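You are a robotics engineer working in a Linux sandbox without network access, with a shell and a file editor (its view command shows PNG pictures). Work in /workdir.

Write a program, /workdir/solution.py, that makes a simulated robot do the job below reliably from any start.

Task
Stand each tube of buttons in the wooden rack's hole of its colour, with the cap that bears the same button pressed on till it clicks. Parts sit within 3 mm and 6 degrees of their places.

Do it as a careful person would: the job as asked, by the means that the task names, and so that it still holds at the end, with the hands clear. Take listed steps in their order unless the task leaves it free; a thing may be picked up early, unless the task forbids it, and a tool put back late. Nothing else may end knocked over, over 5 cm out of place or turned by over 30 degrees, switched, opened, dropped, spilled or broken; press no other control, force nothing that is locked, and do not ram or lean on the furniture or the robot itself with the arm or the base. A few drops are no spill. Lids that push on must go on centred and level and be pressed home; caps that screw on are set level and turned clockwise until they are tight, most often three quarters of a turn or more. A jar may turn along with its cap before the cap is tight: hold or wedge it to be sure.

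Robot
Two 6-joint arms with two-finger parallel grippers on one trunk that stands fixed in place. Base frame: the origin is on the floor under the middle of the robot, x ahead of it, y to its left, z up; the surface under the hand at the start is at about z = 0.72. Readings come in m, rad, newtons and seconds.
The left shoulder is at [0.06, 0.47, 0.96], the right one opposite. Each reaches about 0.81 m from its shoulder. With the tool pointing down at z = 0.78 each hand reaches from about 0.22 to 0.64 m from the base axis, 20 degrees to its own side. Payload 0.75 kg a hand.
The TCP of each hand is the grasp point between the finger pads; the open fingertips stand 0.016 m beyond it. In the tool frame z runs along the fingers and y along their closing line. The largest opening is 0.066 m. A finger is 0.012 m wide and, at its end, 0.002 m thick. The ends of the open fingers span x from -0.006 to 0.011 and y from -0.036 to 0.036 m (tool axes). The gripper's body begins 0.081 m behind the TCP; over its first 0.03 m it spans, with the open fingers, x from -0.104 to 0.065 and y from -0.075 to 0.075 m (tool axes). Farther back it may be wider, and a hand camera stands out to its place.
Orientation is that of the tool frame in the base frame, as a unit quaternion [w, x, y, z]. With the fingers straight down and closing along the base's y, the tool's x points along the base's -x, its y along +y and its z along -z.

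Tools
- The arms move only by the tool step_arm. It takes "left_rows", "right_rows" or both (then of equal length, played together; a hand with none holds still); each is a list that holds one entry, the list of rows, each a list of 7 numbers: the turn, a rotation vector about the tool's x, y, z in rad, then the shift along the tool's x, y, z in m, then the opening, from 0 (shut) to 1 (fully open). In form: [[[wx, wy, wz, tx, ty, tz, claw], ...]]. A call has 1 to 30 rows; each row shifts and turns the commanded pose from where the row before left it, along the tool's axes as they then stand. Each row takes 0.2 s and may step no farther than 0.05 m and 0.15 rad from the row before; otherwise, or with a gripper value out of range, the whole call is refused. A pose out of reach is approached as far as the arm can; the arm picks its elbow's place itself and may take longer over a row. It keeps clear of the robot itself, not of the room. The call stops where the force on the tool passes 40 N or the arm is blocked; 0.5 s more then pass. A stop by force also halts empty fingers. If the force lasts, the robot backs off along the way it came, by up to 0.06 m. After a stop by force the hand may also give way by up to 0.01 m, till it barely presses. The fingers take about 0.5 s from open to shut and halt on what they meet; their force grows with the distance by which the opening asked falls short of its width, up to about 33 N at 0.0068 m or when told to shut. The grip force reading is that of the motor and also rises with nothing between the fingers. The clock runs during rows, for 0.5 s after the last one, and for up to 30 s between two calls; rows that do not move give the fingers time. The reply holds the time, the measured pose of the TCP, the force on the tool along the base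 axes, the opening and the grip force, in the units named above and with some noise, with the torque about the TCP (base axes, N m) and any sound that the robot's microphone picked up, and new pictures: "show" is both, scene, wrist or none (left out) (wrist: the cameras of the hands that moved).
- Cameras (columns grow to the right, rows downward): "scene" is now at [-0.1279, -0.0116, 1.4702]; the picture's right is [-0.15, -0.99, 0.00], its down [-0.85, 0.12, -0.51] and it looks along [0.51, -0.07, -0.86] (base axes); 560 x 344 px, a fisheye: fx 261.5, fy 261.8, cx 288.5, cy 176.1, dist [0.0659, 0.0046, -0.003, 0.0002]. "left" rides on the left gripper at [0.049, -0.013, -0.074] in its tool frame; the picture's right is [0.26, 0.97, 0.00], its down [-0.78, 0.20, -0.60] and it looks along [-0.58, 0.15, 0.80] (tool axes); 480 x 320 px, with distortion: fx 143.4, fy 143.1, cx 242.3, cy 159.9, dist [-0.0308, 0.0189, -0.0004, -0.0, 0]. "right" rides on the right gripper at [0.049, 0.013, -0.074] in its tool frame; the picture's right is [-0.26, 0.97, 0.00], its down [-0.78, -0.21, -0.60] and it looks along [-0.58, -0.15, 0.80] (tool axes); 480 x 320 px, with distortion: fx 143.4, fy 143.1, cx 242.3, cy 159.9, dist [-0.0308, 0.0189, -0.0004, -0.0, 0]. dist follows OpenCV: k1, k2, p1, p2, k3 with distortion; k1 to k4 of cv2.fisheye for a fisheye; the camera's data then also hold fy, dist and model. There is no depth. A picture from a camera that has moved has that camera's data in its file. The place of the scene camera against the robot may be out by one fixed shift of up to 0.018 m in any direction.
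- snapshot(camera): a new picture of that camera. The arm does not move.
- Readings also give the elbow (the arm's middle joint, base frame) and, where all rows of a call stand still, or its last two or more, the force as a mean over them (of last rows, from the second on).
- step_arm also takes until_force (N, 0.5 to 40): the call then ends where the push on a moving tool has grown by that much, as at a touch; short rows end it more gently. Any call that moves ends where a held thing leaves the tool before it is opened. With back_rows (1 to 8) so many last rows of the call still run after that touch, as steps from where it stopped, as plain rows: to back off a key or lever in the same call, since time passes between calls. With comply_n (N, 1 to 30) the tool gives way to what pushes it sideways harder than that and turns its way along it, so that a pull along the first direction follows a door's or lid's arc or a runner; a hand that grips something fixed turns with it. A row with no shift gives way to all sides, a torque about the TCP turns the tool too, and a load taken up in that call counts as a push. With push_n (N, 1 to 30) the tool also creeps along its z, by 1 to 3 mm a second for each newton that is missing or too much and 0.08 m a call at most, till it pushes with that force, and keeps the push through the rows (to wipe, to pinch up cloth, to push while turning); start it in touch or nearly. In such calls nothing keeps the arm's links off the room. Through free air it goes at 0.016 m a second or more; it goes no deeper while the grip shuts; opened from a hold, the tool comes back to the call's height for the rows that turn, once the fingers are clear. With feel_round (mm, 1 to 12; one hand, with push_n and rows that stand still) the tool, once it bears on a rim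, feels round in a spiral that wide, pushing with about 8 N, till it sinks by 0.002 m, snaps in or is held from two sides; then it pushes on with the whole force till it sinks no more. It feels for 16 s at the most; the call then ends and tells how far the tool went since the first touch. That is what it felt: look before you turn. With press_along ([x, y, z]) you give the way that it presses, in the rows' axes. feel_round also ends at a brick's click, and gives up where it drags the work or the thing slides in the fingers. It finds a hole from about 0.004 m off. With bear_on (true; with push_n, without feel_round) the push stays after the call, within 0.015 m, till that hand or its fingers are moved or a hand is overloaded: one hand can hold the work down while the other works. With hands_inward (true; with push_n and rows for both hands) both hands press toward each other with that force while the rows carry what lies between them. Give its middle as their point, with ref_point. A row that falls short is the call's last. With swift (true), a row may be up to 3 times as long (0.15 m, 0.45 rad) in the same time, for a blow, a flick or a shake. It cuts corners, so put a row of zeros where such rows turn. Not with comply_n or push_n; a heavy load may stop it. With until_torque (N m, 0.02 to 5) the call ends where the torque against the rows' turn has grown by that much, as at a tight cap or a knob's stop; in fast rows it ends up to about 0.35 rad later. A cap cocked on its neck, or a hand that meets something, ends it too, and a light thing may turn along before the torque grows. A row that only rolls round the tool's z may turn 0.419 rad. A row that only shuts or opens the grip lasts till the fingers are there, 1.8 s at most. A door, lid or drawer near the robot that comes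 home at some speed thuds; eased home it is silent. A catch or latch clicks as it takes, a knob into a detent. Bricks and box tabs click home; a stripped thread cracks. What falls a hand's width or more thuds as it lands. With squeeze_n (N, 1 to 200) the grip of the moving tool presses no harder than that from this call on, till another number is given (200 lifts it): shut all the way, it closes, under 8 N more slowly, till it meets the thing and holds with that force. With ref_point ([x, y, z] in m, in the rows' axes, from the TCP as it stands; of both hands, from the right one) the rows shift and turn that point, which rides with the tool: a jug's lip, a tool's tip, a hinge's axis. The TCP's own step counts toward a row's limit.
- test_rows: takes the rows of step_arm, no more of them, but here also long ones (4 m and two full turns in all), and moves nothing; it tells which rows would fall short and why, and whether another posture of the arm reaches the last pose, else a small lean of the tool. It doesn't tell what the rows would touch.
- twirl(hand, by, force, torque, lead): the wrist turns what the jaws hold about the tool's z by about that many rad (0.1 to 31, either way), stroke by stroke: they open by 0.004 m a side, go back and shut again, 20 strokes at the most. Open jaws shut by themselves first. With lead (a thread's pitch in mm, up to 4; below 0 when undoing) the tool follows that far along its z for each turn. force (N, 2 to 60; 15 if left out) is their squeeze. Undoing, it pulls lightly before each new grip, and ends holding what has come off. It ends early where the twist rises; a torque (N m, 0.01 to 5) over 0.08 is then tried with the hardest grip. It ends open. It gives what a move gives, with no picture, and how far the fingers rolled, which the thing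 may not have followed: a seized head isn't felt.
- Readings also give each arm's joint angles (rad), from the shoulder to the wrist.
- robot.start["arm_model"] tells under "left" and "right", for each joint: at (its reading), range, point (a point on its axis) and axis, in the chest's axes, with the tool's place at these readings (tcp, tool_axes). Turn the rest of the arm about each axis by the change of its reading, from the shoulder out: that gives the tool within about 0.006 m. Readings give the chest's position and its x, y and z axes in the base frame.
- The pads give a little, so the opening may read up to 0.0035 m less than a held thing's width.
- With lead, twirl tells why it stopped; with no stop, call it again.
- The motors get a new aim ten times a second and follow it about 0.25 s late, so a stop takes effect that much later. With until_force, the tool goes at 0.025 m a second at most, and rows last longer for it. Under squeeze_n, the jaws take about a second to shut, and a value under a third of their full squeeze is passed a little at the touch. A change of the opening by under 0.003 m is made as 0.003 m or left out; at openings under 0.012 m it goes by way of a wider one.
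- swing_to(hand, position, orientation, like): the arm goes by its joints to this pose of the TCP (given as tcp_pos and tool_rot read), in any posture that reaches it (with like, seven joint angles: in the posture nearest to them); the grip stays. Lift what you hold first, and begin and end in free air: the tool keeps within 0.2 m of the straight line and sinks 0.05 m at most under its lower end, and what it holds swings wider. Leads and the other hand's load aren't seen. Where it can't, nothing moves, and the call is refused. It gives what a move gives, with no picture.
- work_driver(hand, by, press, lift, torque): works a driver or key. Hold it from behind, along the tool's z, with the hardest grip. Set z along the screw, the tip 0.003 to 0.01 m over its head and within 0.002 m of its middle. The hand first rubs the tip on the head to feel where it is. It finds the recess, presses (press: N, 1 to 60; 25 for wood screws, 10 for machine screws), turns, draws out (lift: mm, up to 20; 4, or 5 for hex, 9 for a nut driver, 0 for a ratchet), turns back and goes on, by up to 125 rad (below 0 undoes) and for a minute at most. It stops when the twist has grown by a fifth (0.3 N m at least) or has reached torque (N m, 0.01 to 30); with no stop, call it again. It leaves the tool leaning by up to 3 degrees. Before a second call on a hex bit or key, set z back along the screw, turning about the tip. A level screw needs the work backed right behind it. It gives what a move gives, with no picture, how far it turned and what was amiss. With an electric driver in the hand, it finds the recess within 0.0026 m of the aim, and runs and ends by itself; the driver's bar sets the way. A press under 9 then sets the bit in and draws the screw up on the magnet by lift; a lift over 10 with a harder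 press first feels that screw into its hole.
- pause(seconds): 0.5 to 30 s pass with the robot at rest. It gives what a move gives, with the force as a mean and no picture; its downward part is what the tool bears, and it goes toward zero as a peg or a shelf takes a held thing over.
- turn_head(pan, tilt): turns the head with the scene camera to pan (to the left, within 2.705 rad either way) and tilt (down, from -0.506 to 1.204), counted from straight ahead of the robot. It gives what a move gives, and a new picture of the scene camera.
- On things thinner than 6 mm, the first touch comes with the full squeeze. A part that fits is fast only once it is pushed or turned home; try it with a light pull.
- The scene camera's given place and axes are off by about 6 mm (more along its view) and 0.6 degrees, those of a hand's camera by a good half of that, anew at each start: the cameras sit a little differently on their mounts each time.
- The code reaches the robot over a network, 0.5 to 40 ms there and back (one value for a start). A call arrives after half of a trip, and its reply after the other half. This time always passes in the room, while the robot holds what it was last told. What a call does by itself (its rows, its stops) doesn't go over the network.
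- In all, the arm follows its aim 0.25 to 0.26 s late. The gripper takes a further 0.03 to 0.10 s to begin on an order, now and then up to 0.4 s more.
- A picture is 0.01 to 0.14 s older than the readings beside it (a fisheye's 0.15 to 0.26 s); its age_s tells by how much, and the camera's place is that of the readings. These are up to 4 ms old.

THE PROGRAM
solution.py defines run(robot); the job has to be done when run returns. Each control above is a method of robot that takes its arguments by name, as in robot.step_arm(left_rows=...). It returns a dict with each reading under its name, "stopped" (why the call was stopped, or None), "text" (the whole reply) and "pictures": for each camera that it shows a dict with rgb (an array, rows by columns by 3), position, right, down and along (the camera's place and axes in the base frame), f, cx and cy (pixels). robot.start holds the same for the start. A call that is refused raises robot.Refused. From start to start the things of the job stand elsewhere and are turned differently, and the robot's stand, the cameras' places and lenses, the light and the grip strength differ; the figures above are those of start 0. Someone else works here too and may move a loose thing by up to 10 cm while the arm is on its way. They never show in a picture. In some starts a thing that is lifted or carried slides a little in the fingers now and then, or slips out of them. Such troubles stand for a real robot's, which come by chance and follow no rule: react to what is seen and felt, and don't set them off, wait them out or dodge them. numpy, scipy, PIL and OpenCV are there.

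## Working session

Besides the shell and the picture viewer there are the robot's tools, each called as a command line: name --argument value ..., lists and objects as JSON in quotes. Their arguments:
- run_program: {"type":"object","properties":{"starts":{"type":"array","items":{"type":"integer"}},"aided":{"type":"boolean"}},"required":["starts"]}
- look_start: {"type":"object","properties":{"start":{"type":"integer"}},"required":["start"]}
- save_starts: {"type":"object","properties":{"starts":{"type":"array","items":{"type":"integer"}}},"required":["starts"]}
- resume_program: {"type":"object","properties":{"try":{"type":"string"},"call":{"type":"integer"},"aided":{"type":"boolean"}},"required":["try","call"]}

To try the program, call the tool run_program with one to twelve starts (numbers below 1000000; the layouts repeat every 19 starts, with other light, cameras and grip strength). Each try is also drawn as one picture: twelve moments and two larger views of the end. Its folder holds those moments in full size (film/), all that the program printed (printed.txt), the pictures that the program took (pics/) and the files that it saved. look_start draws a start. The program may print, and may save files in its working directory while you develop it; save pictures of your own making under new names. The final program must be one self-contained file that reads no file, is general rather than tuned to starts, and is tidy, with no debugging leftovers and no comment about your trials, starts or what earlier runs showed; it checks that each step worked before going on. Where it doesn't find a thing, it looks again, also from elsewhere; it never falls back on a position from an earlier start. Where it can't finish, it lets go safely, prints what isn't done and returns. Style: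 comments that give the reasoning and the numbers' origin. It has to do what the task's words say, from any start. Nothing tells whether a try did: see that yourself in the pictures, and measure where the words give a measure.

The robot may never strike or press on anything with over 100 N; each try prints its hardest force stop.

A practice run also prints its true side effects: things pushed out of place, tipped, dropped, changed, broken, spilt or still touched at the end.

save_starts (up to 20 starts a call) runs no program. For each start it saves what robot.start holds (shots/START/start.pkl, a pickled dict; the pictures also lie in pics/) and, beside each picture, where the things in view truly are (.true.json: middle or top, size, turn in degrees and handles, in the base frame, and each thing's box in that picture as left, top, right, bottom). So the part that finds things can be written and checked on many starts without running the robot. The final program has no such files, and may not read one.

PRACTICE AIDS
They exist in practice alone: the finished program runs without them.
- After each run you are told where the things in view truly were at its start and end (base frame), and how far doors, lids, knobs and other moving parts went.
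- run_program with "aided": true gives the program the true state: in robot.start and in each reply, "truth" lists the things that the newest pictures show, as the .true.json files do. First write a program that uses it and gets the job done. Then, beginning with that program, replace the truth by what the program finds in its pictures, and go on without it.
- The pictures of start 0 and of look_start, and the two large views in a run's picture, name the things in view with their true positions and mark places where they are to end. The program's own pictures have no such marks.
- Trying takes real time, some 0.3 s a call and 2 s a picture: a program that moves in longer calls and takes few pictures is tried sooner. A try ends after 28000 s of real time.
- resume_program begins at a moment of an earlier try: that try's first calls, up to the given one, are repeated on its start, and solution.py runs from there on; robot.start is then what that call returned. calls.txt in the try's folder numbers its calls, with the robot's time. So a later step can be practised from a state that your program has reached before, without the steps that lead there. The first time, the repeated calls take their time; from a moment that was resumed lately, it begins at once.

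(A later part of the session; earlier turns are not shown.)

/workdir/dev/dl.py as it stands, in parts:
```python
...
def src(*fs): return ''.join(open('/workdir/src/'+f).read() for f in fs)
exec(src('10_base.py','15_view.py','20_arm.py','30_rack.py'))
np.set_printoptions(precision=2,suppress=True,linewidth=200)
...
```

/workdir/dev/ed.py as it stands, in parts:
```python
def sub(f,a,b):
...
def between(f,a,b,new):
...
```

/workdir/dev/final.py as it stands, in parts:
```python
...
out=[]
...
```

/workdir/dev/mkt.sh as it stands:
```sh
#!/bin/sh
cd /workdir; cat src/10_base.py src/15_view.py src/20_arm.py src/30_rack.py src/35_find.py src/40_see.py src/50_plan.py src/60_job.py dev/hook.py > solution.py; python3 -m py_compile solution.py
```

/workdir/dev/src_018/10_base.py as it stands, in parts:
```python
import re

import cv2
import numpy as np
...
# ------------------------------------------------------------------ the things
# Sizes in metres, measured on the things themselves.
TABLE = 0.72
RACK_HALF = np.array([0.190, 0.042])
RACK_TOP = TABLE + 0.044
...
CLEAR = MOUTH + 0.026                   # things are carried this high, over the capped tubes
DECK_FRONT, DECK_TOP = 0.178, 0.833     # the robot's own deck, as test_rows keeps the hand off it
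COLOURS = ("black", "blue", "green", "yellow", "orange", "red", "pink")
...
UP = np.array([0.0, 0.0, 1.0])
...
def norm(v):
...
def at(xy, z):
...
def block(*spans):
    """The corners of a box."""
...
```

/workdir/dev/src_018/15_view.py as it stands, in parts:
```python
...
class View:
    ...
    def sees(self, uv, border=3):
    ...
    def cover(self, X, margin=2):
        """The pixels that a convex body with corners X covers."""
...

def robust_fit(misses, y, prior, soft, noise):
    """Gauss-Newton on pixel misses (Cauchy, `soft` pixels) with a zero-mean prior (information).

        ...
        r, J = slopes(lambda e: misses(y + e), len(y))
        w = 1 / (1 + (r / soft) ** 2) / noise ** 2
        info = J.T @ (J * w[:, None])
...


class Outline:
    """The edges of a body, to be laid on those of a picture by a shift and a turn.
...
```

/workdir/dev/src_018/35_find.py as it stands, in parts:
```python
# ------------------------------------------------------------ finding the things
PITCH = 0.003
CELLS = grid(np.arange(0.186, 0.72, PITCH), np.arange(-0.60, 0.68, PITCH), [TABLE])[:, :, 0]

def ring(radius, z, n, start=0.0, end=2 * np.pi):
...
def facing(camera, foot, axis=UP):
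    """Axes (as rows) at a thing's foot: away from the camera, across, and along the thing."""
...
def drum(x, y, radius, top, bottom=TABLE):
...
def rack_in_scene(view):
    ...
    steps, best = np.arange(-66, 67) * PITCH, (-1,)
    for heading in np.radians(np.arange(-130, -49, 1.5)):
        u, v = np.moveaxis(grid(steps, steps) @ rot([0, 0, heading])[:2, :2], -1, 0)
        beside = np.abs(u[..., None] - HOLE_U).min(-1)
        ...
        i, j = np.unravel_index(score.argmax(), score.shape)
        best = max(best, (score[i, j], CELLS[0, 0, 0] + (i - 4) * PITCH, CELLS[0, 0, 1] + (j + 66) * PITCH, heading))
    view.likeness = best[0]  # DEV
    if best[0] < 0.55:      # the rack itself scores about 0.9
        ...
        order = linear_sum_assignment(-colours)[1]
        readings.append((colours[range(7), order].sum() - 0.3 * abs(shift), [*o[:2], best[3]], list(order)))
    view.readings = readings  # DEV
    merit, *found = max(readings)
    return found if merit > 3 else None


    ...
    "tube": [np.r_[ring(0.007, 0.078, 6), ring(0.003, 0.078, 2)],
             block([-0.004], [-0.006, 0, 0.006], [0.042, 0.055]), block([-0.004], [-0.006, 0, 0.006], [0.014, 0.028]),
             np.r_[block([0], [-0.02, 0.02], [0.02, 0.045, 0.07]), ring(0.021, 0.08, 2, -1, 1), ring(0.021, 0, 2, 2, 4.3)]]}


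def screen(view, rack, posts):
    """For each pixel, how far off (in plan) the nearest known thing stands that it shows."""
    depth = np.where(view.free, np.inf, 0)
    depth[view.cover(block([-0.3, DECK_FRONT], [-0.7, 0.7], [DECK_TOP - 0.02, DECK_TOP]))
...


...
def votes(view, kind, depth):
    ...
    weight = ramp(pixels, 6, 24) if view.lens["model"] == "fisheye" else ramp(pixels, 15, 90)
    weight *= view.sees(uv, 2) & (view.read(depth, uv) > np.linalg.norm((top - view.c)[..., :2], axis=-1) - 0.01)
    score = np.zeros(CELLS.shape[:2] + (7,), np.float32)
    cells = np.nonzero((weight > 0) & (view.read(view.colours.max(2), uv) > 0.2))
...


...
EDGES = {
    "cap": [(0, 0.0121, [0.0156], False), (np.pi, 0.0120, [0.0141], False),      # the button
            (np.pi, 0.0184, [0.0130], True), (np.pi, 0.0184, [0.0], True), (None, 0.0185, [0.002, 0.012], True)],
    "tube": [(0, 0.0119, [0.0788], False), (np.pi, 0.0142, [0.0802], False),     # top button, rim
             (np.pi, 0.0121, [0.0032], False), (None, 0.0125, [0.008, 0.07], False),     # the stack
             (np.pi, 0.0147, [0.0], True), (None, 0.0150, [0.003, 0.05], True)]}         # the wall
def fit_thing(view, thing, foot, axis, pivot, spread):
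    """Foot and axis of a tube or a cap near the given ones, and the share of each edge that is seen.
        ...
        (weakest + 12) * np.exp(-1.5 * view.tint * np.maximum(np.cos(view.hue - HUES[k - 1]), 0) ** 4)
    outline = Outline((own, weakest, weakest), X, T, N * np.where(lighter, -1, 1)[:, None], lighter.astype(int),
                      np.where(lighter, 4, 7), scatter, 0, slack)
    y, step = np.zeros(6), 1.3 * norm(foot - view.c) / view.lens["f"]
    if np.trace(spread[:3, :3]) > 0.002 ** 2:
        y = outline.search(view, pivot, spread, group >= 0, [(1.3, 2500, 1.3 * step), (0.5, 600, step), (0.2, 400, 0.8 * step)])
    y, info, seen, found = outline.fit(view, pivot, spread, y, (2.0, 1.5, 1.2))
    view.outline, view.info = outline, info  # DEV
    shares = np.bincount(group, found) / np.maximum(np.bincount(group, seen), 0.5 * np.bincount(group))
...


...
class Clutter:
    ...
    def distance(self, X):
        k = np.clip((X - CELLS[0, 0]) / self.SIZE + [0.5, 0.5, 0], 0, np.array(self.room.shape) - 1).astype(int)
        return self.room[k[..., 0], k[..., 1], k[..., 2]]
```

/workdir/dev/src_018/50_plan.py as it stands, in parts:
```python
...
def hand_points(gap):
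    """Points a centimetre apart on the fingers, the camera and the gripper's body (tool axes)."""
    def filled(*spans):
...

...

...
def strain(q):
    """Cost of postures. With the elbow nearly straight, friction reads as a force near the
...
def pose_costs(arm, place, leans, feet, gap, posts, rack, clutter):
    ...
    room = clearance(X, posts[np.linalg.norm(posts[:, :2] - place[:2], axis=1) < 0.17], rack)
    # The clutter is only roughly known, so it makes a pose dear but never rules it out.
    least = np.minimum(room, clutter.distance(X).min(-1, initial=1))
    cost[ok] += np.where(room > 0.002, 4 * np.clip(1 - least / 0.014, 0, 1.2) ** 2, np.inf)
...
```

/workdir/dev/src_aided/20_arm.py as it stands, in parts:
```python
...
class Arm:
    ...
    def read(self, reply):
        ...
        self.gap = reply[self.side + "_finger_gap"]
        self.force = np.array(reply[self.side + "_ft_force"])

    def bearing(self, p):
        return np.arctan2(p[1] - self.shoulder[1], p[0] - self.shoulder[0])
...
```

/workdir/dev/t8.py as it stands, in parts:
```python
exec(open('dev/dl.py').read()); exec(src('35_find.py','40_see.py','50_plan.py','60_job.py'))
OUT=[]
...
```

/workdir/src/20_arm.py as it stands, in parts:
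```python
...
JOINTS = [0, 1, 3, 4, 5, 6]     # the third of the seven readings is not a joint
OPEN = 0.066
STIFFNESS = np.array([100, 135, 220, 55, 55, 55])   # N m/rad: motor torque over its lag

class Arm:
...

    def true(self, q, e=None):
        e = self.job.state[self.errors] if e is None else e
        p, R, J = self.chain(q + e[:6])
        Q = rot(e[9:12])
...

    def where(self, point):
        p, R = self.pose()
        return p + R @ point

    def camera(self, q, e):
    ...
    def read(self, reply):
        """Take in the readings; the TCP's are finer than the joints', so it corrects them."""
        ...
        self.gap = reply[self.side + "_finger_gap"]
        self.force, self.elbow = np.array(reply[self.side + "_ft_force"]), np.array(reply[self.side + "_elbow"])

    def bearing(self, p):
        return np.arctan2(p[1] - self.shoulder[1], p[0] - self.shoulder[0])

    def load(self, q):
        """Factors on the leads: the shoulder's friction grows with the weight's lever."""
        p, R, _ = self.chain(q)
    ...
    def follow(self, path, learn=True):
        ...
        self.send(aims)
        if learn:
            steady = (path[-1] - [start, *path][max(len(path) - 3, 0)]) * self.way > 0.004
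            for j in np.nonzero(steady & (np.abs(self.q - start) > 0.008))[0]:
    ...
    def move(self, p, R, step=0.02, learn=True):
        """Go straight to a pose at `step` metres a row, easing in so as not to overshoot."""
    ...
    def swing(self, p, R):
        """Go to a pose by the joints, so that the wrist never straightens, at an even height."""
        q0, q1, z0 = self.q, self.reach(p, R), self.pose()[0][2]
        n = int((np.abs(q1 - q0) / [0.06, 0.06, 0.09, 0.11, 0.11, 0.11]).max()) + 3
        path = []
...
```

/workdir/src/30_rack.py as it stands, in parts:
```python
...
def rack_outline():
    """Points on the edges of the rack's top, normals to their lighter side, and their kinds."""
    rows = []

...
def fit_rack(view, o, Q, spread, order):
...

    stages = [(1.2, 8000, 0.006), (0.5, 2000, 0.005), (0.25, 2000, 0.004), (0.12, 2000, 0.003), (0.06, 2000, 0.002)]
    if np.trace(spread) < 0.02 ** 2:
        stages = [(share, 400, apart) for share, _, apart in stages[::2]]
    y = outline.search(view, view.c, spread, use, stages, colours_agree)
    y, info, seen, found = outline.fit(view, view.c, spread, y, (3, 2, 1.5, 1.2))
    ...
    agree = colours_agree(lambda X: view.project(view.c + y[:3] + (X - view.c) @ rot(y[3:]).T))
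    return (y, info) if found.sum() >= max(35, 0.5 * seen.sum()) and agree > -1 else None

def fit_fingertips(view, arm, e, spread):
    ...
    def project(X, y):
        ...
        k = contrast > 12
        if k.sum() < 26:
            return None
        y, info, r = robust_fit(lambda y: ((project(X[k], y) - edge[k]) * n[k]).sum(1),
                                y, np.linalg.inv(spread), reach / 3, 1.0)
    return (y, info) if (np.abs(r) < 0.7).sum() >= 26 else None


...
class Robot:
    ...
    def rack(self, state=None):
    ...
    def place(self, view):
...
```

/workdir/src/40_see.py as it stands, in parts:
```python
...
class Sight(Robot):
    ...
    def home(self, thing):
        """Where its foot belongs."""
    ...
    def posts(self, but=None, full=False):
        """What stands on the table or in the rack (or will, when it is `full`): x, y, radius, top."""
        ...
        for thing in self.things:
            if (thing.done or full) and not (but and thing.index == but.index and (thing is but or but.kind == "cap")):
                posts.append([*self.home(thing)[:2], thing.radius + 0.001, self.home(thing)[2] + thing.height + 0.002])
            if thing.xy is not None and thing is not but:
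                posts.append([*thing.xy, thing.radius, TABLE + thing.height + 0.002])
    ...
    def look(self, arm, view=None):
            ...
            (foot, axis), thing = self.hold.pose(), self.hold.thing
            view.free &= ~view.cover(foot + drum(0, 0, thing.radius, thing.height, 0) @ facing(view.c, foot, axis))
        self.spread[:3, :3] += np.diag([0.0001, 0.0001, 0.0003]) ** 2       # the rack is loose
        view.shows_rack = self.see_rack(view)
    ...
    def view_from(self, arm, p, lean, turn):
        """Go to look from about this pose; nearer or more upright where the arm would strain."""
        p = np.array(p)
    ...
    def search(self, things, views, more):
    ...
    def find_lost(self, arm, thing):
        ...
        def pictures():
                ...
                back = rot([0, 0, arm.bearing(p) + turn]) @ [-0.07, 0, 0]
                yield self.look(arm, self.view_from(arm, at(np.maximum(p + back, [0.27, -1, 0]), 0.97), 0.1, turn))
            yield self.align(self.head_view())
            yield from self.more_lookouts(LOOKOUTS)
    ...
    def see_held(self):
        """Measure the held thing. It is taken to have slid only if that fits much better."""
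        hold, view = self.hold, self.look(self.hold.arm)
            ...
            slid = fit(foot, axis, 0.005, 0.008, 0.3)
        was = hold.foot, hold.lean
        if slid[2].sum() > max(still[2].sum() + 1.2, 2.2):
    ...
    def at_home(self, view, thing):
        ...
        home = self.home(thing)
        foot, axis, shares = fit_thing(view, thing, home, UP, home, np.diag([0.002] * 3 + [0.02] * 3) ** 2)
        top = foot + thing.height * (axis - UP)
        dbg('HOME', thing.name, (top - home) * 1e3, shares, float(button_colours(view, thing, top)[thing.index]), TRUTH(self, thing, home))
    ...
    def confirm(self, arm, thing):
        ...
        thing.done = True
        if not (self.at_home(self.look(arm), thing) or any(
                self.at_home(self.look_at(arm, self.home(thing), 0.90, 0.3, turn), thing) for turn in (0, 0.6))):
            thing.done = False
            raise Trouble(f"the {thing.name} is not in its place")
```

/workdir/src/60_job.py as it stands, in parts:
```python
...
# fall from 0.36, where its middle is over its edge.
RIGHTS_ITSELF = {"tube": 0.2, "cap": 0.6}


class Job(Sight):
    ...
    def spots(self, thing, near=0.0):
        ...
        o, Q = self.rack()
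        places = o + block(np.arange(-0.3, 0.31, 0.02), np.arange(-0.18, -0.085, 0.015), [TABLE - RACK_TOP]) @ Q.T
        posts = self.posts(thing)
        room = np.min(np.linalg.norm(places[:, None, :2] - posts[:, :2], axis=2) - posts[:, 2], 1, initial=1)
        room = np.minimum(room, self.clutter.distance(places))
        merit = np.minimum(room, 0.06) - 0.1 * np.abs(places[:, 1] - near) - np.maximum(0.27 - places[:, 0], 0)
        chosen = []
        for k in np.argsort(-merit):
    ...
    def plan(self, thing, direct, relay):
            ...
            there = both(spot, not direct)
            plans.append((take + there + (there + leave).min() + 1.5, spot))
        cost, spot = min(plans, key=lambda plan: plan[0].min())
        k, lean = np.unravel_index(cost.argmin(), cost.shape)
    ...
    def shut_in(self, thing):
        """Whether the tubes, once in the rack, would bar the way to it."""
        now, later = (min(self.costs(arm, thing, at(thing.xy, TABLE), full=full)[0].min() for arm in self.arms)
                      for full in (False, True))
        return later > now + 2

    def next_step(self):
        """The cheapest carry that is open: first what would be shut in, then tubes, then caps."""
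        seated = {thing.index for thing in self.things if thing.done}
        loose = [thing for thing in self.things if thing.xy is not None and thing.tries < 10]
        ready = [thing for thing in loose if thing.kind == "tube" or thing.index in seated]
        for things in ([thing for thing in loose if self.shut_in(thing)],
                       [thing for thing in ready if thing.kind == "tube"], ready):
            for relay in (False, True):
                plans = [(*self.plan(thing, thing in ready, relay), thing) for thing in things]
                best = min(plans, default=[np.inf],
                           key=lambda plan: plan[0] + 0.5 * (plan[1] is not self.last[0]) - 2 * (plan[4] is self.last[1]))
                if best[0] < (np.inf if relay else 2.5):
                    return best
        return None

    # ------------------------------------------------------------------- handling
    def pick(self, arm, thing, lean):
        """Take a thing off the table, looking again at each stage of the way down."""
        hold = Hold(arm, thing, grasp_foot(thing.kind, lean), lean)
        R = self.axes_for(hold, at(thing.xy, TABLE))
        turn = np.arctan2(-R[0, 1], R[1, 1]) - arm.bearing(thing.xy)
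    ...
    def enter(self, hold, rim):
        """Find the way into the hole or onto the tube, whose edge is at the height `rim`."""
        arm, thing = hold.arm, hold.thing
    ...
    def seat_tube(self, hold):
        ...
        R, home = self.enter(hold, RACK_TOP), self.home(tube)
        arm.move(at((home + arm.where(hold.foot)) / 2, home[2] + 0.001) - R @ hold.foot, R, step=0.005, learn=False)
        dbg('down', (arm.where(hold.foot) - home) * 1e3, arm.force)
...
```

```bash
cd /workdir && cat > /tmp/e.py <<'E'
import sys; sys.path.insert(0,'dev')
from ed import *
sub('10_base.py','import re\n\nimport cv2','''"""Stand seven tubes of buttons in the rack's holes of their colours, and press their caps on.

A tube has 1.3 mm of play in its hole and a cap little more on its tube, while the arms' readings
are off by millimetres and degrees. So the rack, whose shape is known, serves as a gauge: every
picture that a hand takes of it improves a model of that arm's and its camera's errors.

1. The head finds the rack and reads its label; each hand calibrates itself on it.
2. The hands' pictures of the table give the tubes, the caps and what else stands there.
3. The cheapest carry is chosen, over both arms and all leans of the hand; what one arm cannot
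   bring home is set down in front of the rack for the other.
4. Each thing is measured again before it is taken and while it is held, and felt into its place.
   A cap is pressed till it is heard to click, if need be with the shut fingertips.
5. Each result is looked at, and at the end the whole rack.

Lengths are in metres, angles in radians, forces in newtons; places are in the base frame.
"""
import re

import cv2''')
sub('10_base.py','''# Sizes in metres, measured on the things themselves.
TABLE = 0.72
''','''# The table's height is given; the other sizes were measured in pictures of the things.
TABLE = 0.72
''')
sub('10_base.py','''DECK_FRONT, DECK_TOP = 0.178, 0.833     # the robot's own deck, as test_rows keeps the hand off it''','''DECK_FRONT, DECK_TOP = 0.178, 0.833     # the robot's own deck, which the hands must keep off''')
sub('15_view.py','''            y, info, r = robust_fit(
                lambda y: (((project(self.X[k], y) - edge[k]) * n[k]).sum(1) + self.bias[k] + self.slack[k] @ y[6:])
                / self.scatter[k], y, prior, reach / 1.8, 1.0)
''','''
            def misses(y):
                across = ((project(self.X[k], y) - edge[k]) * n[k]).sum(1)
                return (across + self.bias[k] + self.slack[k] @ y[6:]) / self.scatter[k]

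            y, info, r = robust_fit(misses, y, prior, reach / 1.8)
''')
sub('15_view.py','def robust_fit(misses, y, prior, soft, noise):','def robust_fit(misses, y, prior, soft):')
sub('15_view.py','w = 1 / (1 + (r / soft) ** 2) / noise ** 2','w = 1 / (1 + (r / soft) ** 2)')
sub('30_rack.py','reach / 3, 1.0)','reach / 3)')
sub('20_arm.py','''        self.force, self.elbow = np.array(reply[self.side + "_ft_force"]), np.array(reply[self.side + "_elbow"])
''','''        self.force = np.array(reply[self.side + "_ft_force"])
        self.elbow = np.array(reply[self.side + "_elbow"])
''')
sub('20_arm.py','''OPEN = 0.066
STIFFNESS = np.array([100, 135, 220, 55, 55, 55])   # N m/rad: motor torque over its lag''','''OPEN = 0.066                    # the fingers' largest gap
STIFFNESS = np.array([100, 135, 220, 55, 55, 55])   # N m/rad: a motor's torque over its lag''')
sub('20_arm.py','''    def true(self, q, e=None):
''','''    def true(self, q, e=None):
        """The same as `chain`, for the arm with its errors."""
''')
sub('20_arm.py','''    def where(self, point):
''','''    def where(self, point):
        """The place of a point that is given in the tool's axes."""
''')
sub('20_arm.py','''    def bearing(self, p):
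''','''    def bearing(self, p):
        """The heading from the shoulder to a place."""
''')
sub('20_arm.py','''        """Factors on the leads: the shoulder's friction grows with the weight's lever."""''','''        """Factors on the leads: the shoulder's friction grows with the weight's lever, which is
        0.56 m over the middle of the table."""''')
sub('20_arm.py','''        if learn:
''','''        if learn:       # from the joints that turned steadily to the end, and touched nothing
''')
sub('20_arm.py','''        """Go to a pose by the joints, so that the wrist never straightens, at an even height."""
''','''        """Go to a pose by the joints, so that the wrist never straightens, at an even height.
        The joints' steps are those that shift the TCP by about 4 cm, or that a row allows."""
''')
sub('30_rack.py','''    stages = [(1.2, 8000, 0.006), (0.5, 2000, 0.005), (0.25, 2000, 0.004), (0.12, 2000, 0.003), (0.06, 2000, 0.002)]
    if np.trace(spread) < 0.02 ** 2:
''','''    stages = [(1.2, 8000, 0.006), (0.5, 2000, 0.005), (0.25, 2000, 0.004), (0.12, 2000, 0.003),
              (0.06, 2000, 0.002)]
    if np.trace(spread) < 0.02 ** 2:    # a calibrated arm is within a few pixels already
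''')
sub('30_rack.py','''    return (y, info) if found.sum() >= max(35''','''    # A true match lays most of the points in sight on edges; a false one hardly a third.
    return (y, info) if found.sum() >= max(35''')
sub('30_rack.py','''    """Points on the edges of the rack's top, normals to their lighter side, and their kinds."""''','''    """Points on the edges of the rack's top, normals to their lighter side, and their kinds.
    The label's lines were measured in the hands' pictures, straightened to a plan view."""''')
sub('30_rack.py','''        if k.sum() < 26:
''','''        if k.sum() < 26:    # of 36 points
''')
sub('35_find.py','''        best = max(best, (score[i, j], CELLS[0, 0, 0] + (i - 4) * PITCH, CELLS[0, 0, 1] + (j + 66) * PITCH, heading))
''','''        middle = CELLS[0, 0, :2] + PITCH * np.array([i + 66 - 70, j + 66])     # less the padding
        best = max(best, (score[i, j], *middle, heading))
''')
sub('35_find.py','''    for heading in np.radians(np.arange(-130, -49, 1.5)):
''','''    for heading in np.radians(np.arange(-130, -49, 1.5)):      # its label faces the robot
''')
sub('35_find.py','''        readings.append((colours[range(7), order].sum() - 0.3 * abs(shift), [*o[:2], best[3]], list(order)))
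''','''        merit = colours[range(7), order].sum() - 0.3 * abs(shift)
        readings.append((merit, [*o[:2], best[3]], list(order)))
''')
sub('35_find.py','''    return found if merit > 3 else None''','''    return found if merit > 3 else None     # of 7''')
between('35_find.py','''             block([-0.004], [-0.006''','''

def screen''','''             block([-0.004], [-0.006, 0, 0.006], [0.042, 0.055]),
             block([-0.004], [-0.006, 0, 0.006], [0.014, 0.028]),
             np.r_[block([0], [-0.02, 0.02], [0.02, 0.045, 0.07]),
                   ring(0.021, 0.08, 2, -1, 1), ring(0.021, 0, 2, 2, 4.3)]]}
''')
sub('35_find.py','''PITCH = 0.003
''','''# The table, as far as the arms reach, in cells of about a pixel of the head's camera.
PITCH = 0.003
''')
sub('35_find.py','''    weight *= view.sees(uv, 2) & (view.read(depth, uv) > np.linalg.norm((top - view.c)[..., :2], axis=-1) - 0.01)
''','''    far = np.linalg.norm((top - view.c)[..., :2], axis=-1)
    weight *= view.sees(uv, 2) & (view.read(depth, uv) > far - 0.01)
''')
sub('35_find.py','''    "cap": [(0, 0.0121, [0.0156], False), (np.pi, 0.0120, [0.0141], False),      # the button
            (np.pi, 0.0184, [0.0130], True), (np.pi, 0.0184, [0.0], True), (None, 0.0185, [0.002, 0.012], True)],
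''','''    "cap": [(0, 0.0121, [0.0156], False), (np.pi, 0.0120, [0.0141], False),      # the button
            (np.pi, 0.0184, [0.0130], True), (np.pi, 0.0184, [0.0], True),       # the skirt's edges
            (None, 0.0185, [0.002, 0.012], True)],                               # its flanks
''')
between('35_find.py','''    outline = Outline((own, weakest''','''    y, info, seen, found = outline.fit(view, pivot''','''    outline = Outline((own, weakest, weakest), X, T, N * np.where(lighter, -1, 1)[:, None],
                      lighter.astype(int), np.where(lighter, 4, 7), scatter, 0, slack)
    y, pixel = np.zeros(6), norm(foot - view.c) / view.lens["f"]
    if np.trace(spread[:3, :3]) > 0.002 ** 2:       # farther than the fit alone reaches
        stages = (1.3, 2500, 1.7 * pixel), (0.5, 600, 1.3 * pixel), (0.2, 400, pixel)
        y = outline.search(view, pivot, spread, group >= 0, stages)
''')
sub('35_find.py','y, info, seen, found = outline.fit(view, pivot','y, _, seen, found = outline.fit(view, pivot')
sub('35_find.py','''    view.outline, view.info = outline, info  # DEV''','''    view.outline = outline  # DEV''')
sub('35_find.py','''        k = np.clip((X - CELLS[0, 0]) / self.SIZE + [0.5, 0.5, 0], 0, np.array(self.room.shape) - 1).astype(int)
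''','''        k = (X - CELLS[0, 0]) / self.SIZE + [0.5, 0.5, 0]
        k = np.clip(k, 0, np.array(self.room.shape) - 1).astype(int)
''')
between('40_see.py','''            if (thing.done or full)''','''            if thing.xy is not None and thing is not but''','''            # Neither the thing in hand is in its own way, nor is a cap's tube.
            own = but and thing.index == but.index and (thing is but or but.kind == "cap")
            if (thing.done or full) and not own:
                x, y, z = self.home(thing)
                posts.append([x, y, thing.radius + 0.001, z + thing.height + 0.002])
''')
sub('40_see.py','''            view.free &= ~view.cover(foot + drum(0, 0, thing.radius, thing.height, 0) @ facing(view.c, foot, axis))
''','''            body = drum(0, 0, thing.radius, thing.height, 0) @ facing(view.c, foot, axis)
            view.free &= ~view.cover(foot + body)
''')
sub('40_see.py','''                yield self.look(arm, self.view_from(arm, at(np.maximum(p + back, [0.27, -1, 0]), 0.97), 0.1, turn))
''','''                above = [max(p[0] + back[0], DECK_FRONT + 0.09), p[1] + back[1], 0.97]
                yield self.look(arm, self.view_from(arm, above, 0.1, turn))
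''')
sub('40_see.py','''        foot, axis, shares = fit_thing(view, thing, home, UP, home, np.diag([0.002] * 3 + [0.02] * 3) ** 2)
''','''        spread = np.diag([0.002] * 3 + [0.02] * 3) ** 2
        foot, axis, shares = fit_thing(view, thing, home, UP, home, spread)
''')
between('40_see.py','''        if not (self.at_home(self.look(arm)''','''            thing.done = False''','''        above = (self.look_at(arm, self.home(thing), 0.90, 0.3, turn) for turn in (0, 0.6))
        if not self.at_home(self.look(arm), thing) and not any(self.at_home(view, thing) for view in above):
''')
sub('40_see.py','''        """Go to look from about this pose; nearer or more upright where the arm would strain."""''','''        """Go to look from about this pose; nearer or more upright where the elbow or the wrist
        would be too straight (see `strain`)."""''')
sub('40_see.py','''        """Measure the held thing. It is taken to have slid only if that fits much better."""''','''        """Measure the held thing. It is taken to have slid only if that fits much better: by
        more than one of its five or six edges."""''')
sub('50_plan.py','''    """Points a centimetre apart on the fingers, the camera and the gripper's body (tool axes)."""''','''    """Points a centimetre apart on the gripper's body (as its data give it), the camera and the
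    fingers, in the tool's axes."""''')
sub('50_plan.py','''    # The clutter is only roughly known, so it makes a pose dear but never rules it out.
''','''    # The hand strays by some 2 mm, so less room than that rules a pose out; 14 mm is ample.
    # The clutter is only roughly known, so it makes a pose dear but never rules it out.
''')
between('60_job.py','''        places = o + block(np.arange(-0.3''','''        posts = self.posts(thing)''','''        places = block(np.arange(-0.3, 0.31, 0.02), np.arange(-0.18, -0.085, 0.015), [TABLE - RACK_TOP])
        places = o + places @ Q.T
''')
between('60_job.py','''        merit = np.minimum(room, 0.06)''','''        chosen = []''','''        # The fingers need 35 mm round a thing's middle, and the hand 90 mm from the deck.
        merit = np.minimum(room, 0.06) - 0.1 * np.abs(places[:, 1] - near)
        merit -= np.maximum(DECK_FRONT + 0.09 - places[:, 0], 0)
''')
sub('60_job.py','''            plans.append((take + there + (there + leave).min() + 1.5, spot))
''','''            plans.append((take + there + (there + leave).min() + 1.5, spot))    # 1.5: the second carry
''')
between('60_job.py','''        now, later = (min(''','''        return later''','''        place = at(thing.xy, TABLE)
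        now, later = (min(self.costs(arm, thing, place, full=full)[0].min() for arm in self.arms)
                      for full in (False, True))
''')
between('60_job.py','''        """The cheapest carry''','''    # ------------------------------------------------------------------- handling''','''        """The cheapest carry that is open: first what would be shut in, then tubes, then caps.
        A cost under 2.5 means ample room and an easy posture, so no detour is looked for."""
        def effort(plan):
            """Changing arms takes time, and what has been set down should be taken on at once."""
            return plan[0] + 0.5 * (plan[1] is not self.last[0]) - 2 * (plan[4] is self.last[1])

        seated = {thing.index for thing in self.things if thing.done}
        loose = [thing for thing in self.things if thing.xy is not None and thing.tries < TRIES]
        ready = [thing for thing in loose if thing.kind == "tube" or thing.index in seated]
        for things in ([thing for thing in loose if self.shut_in(thing)],
                       [thing for thing in ready if thing.kind == "tube"], ready):
            for relay in (False, True):
                plans = [(*self.plan(thing, thing in ready, relay), thing) for thing in things]
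                best = min(plans, default=[np.inf], key=effort)
                if best[0] < (np.inf if relay else 2.5):
                    return best
        return None

''')
sub('60_job.py','thing.tries < 10','thing.tries < TRIES')
sub('60_job.py','''RIGHTS_ITSELF = {"tube": 0.2, "cap": 0.6}
''','''RIGHTS_ITSELF = {"tube": 0.2, "cap": 0.6}
TRIES = 10      # carries of one thing, after which it is given up; a press on a cap counts as three
''')
between('60_job.py','''        arm.move(at((home + arm.where''','''        dbg('down\'''','''        # The hole guides it now: go halfway from where it is to where the hole is thought to be.
        bottom = at((home + arm.where(hold.foot)) / 2, home[2] + 0.001)
        arm.move(bottom - R @ hold.foot, R, step=0.005, learn=False)
''')
sub('60_job.py','''        if arm.where(hold.foot)[2] > RACK_TOP - 0.012:
''','''        if arm.where(hold.foot)[2] > RACK_TOP - 0.012:      # from there on it would slide down by itself
''')
sub('60_job.py','''        for above, near in ((0.04''','''        # First to where the fingertips are still over it, then round it.
        for above, near in ((0.04''')
sub('60_job.py','''        """Find the way into the hole or onto the tube, whose edge is at the height `rim`."""''','''        """Find the way into the hole or onto the tube, whose edge is at the height `rim`. A part
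        is in when it has sunk 5 mm below that, which is more than the height is ever off."""''')
sub('60_job.py','''    def release(self, hold, play):
''','''    def release(self, hold, play):
        """Open by just this much, so as not to touch the neighbours, and go straight up."""
''')
sub('60_job.py','''        self.self''','''''') if False else None
E
python3 /tmp/e.py && python3 dev/final.py && sed -n '/def seat_tube/,/def click/p' src/60_job.py && python3 - <<'E'
import ast,builtins
src=open('/workdir/solution.py').read(); t=ast.parse(src)
loads=set(n.id for n in ast.walk(t) if isinstance(n,ast.Name) and isinstance(n.ctx,ast.Load))
attrs=set(n.attr for n in ast.walk(t) if isinstance(n,ast.Attribute) and isinstance(n.ctx,ast.Load))
for n in ast.walk(t):
    if isinstance(n,(ast.FunctionDef,ast.ClassDef)) and n.name not in loads|attrs and not n.name.startswith('__'): print('unused def',n.name)
    if isinstance(n,ast.Attribute) and isinstance(n.ctx,ast.Store) and n.attr not in attrs: print('unused attr',n.attr)
    if isinstance(n,ast.FunctionDef):
        ld=set(m.id for m in ast.walk(n) if isinstance(m,ast.Name) and isinstance(m.ctx,ast.Load))
        st=set(m.id for m in ast.walk(n) if isinstance(m,ast.Name) and isinstance(m.ctx,ast.Store))|set(a.arg for a in n.args.args)
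        u=st-ld-{'_','self'}
        if u: print(n.name,u)
for n in t.body:
    if isinstance(n,ast.Assign):
        for m in ast.walk(n):
            if isinstance(m,ast.Name) and isinstance(m.ctx,ast.Store) and m.id not in loads: print('unused const',m.id)
E
```

```text
1730 lines; over 110: []
    def seat_tube(self, hold):
        arm, tube = hold.arm, hold.thing
        R, home = self.enter(hold, RACK_TOP), self.home(tube)
        # The hole guides it now: go halfway from where it is to where the hole is thought to be.
        bottom = at((home + arm.where(hold.foot)) / 2, home[2] + 0.001)
        arm.move(bottom - R @ hold.foot, R, step=0.005, learn=False)
        dbg('down', (arm.where(hold.foot) - home) * 1e3, arm.force)
        if arm.where(hold.foot)[2] > home[2] + 0.005:
            arm.lower(home, R, hold.foot, home[2] + 0.004, 2, 8)
        if arm.where(hold.foot)[2] > RACK_TOP - 0.012:      # from there on it would slide down by itself
            raise Trouble(f"the {tube.name} does not go down its hole")
        self.release(hold, PLAY / 2)
        self.confirm(arm, tube)

    def click(self, arm, cap, R, point, z, most):
unused def run
see_held {'was'}
```

```bash
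cd /workdir && sed -i 's/^        was = hold.foot, hold.lean$/        was = hold.foot, hold.lean  # DEV/' src/40_see.py && sh dev/mkt.sh && cat > dev/s3.py <<'E'
"""Judge runs from the last truth in their logs is not possible unaided; summarise printed.txt only."""
import sys,glob
for f in sorted(glob.glob(f'runs/{sys.argv[1]}*/printed.txt')): print(f[5:-12], open(f).read().replace('\n',' | ')[:400])
E
```

```text
(no output)
```

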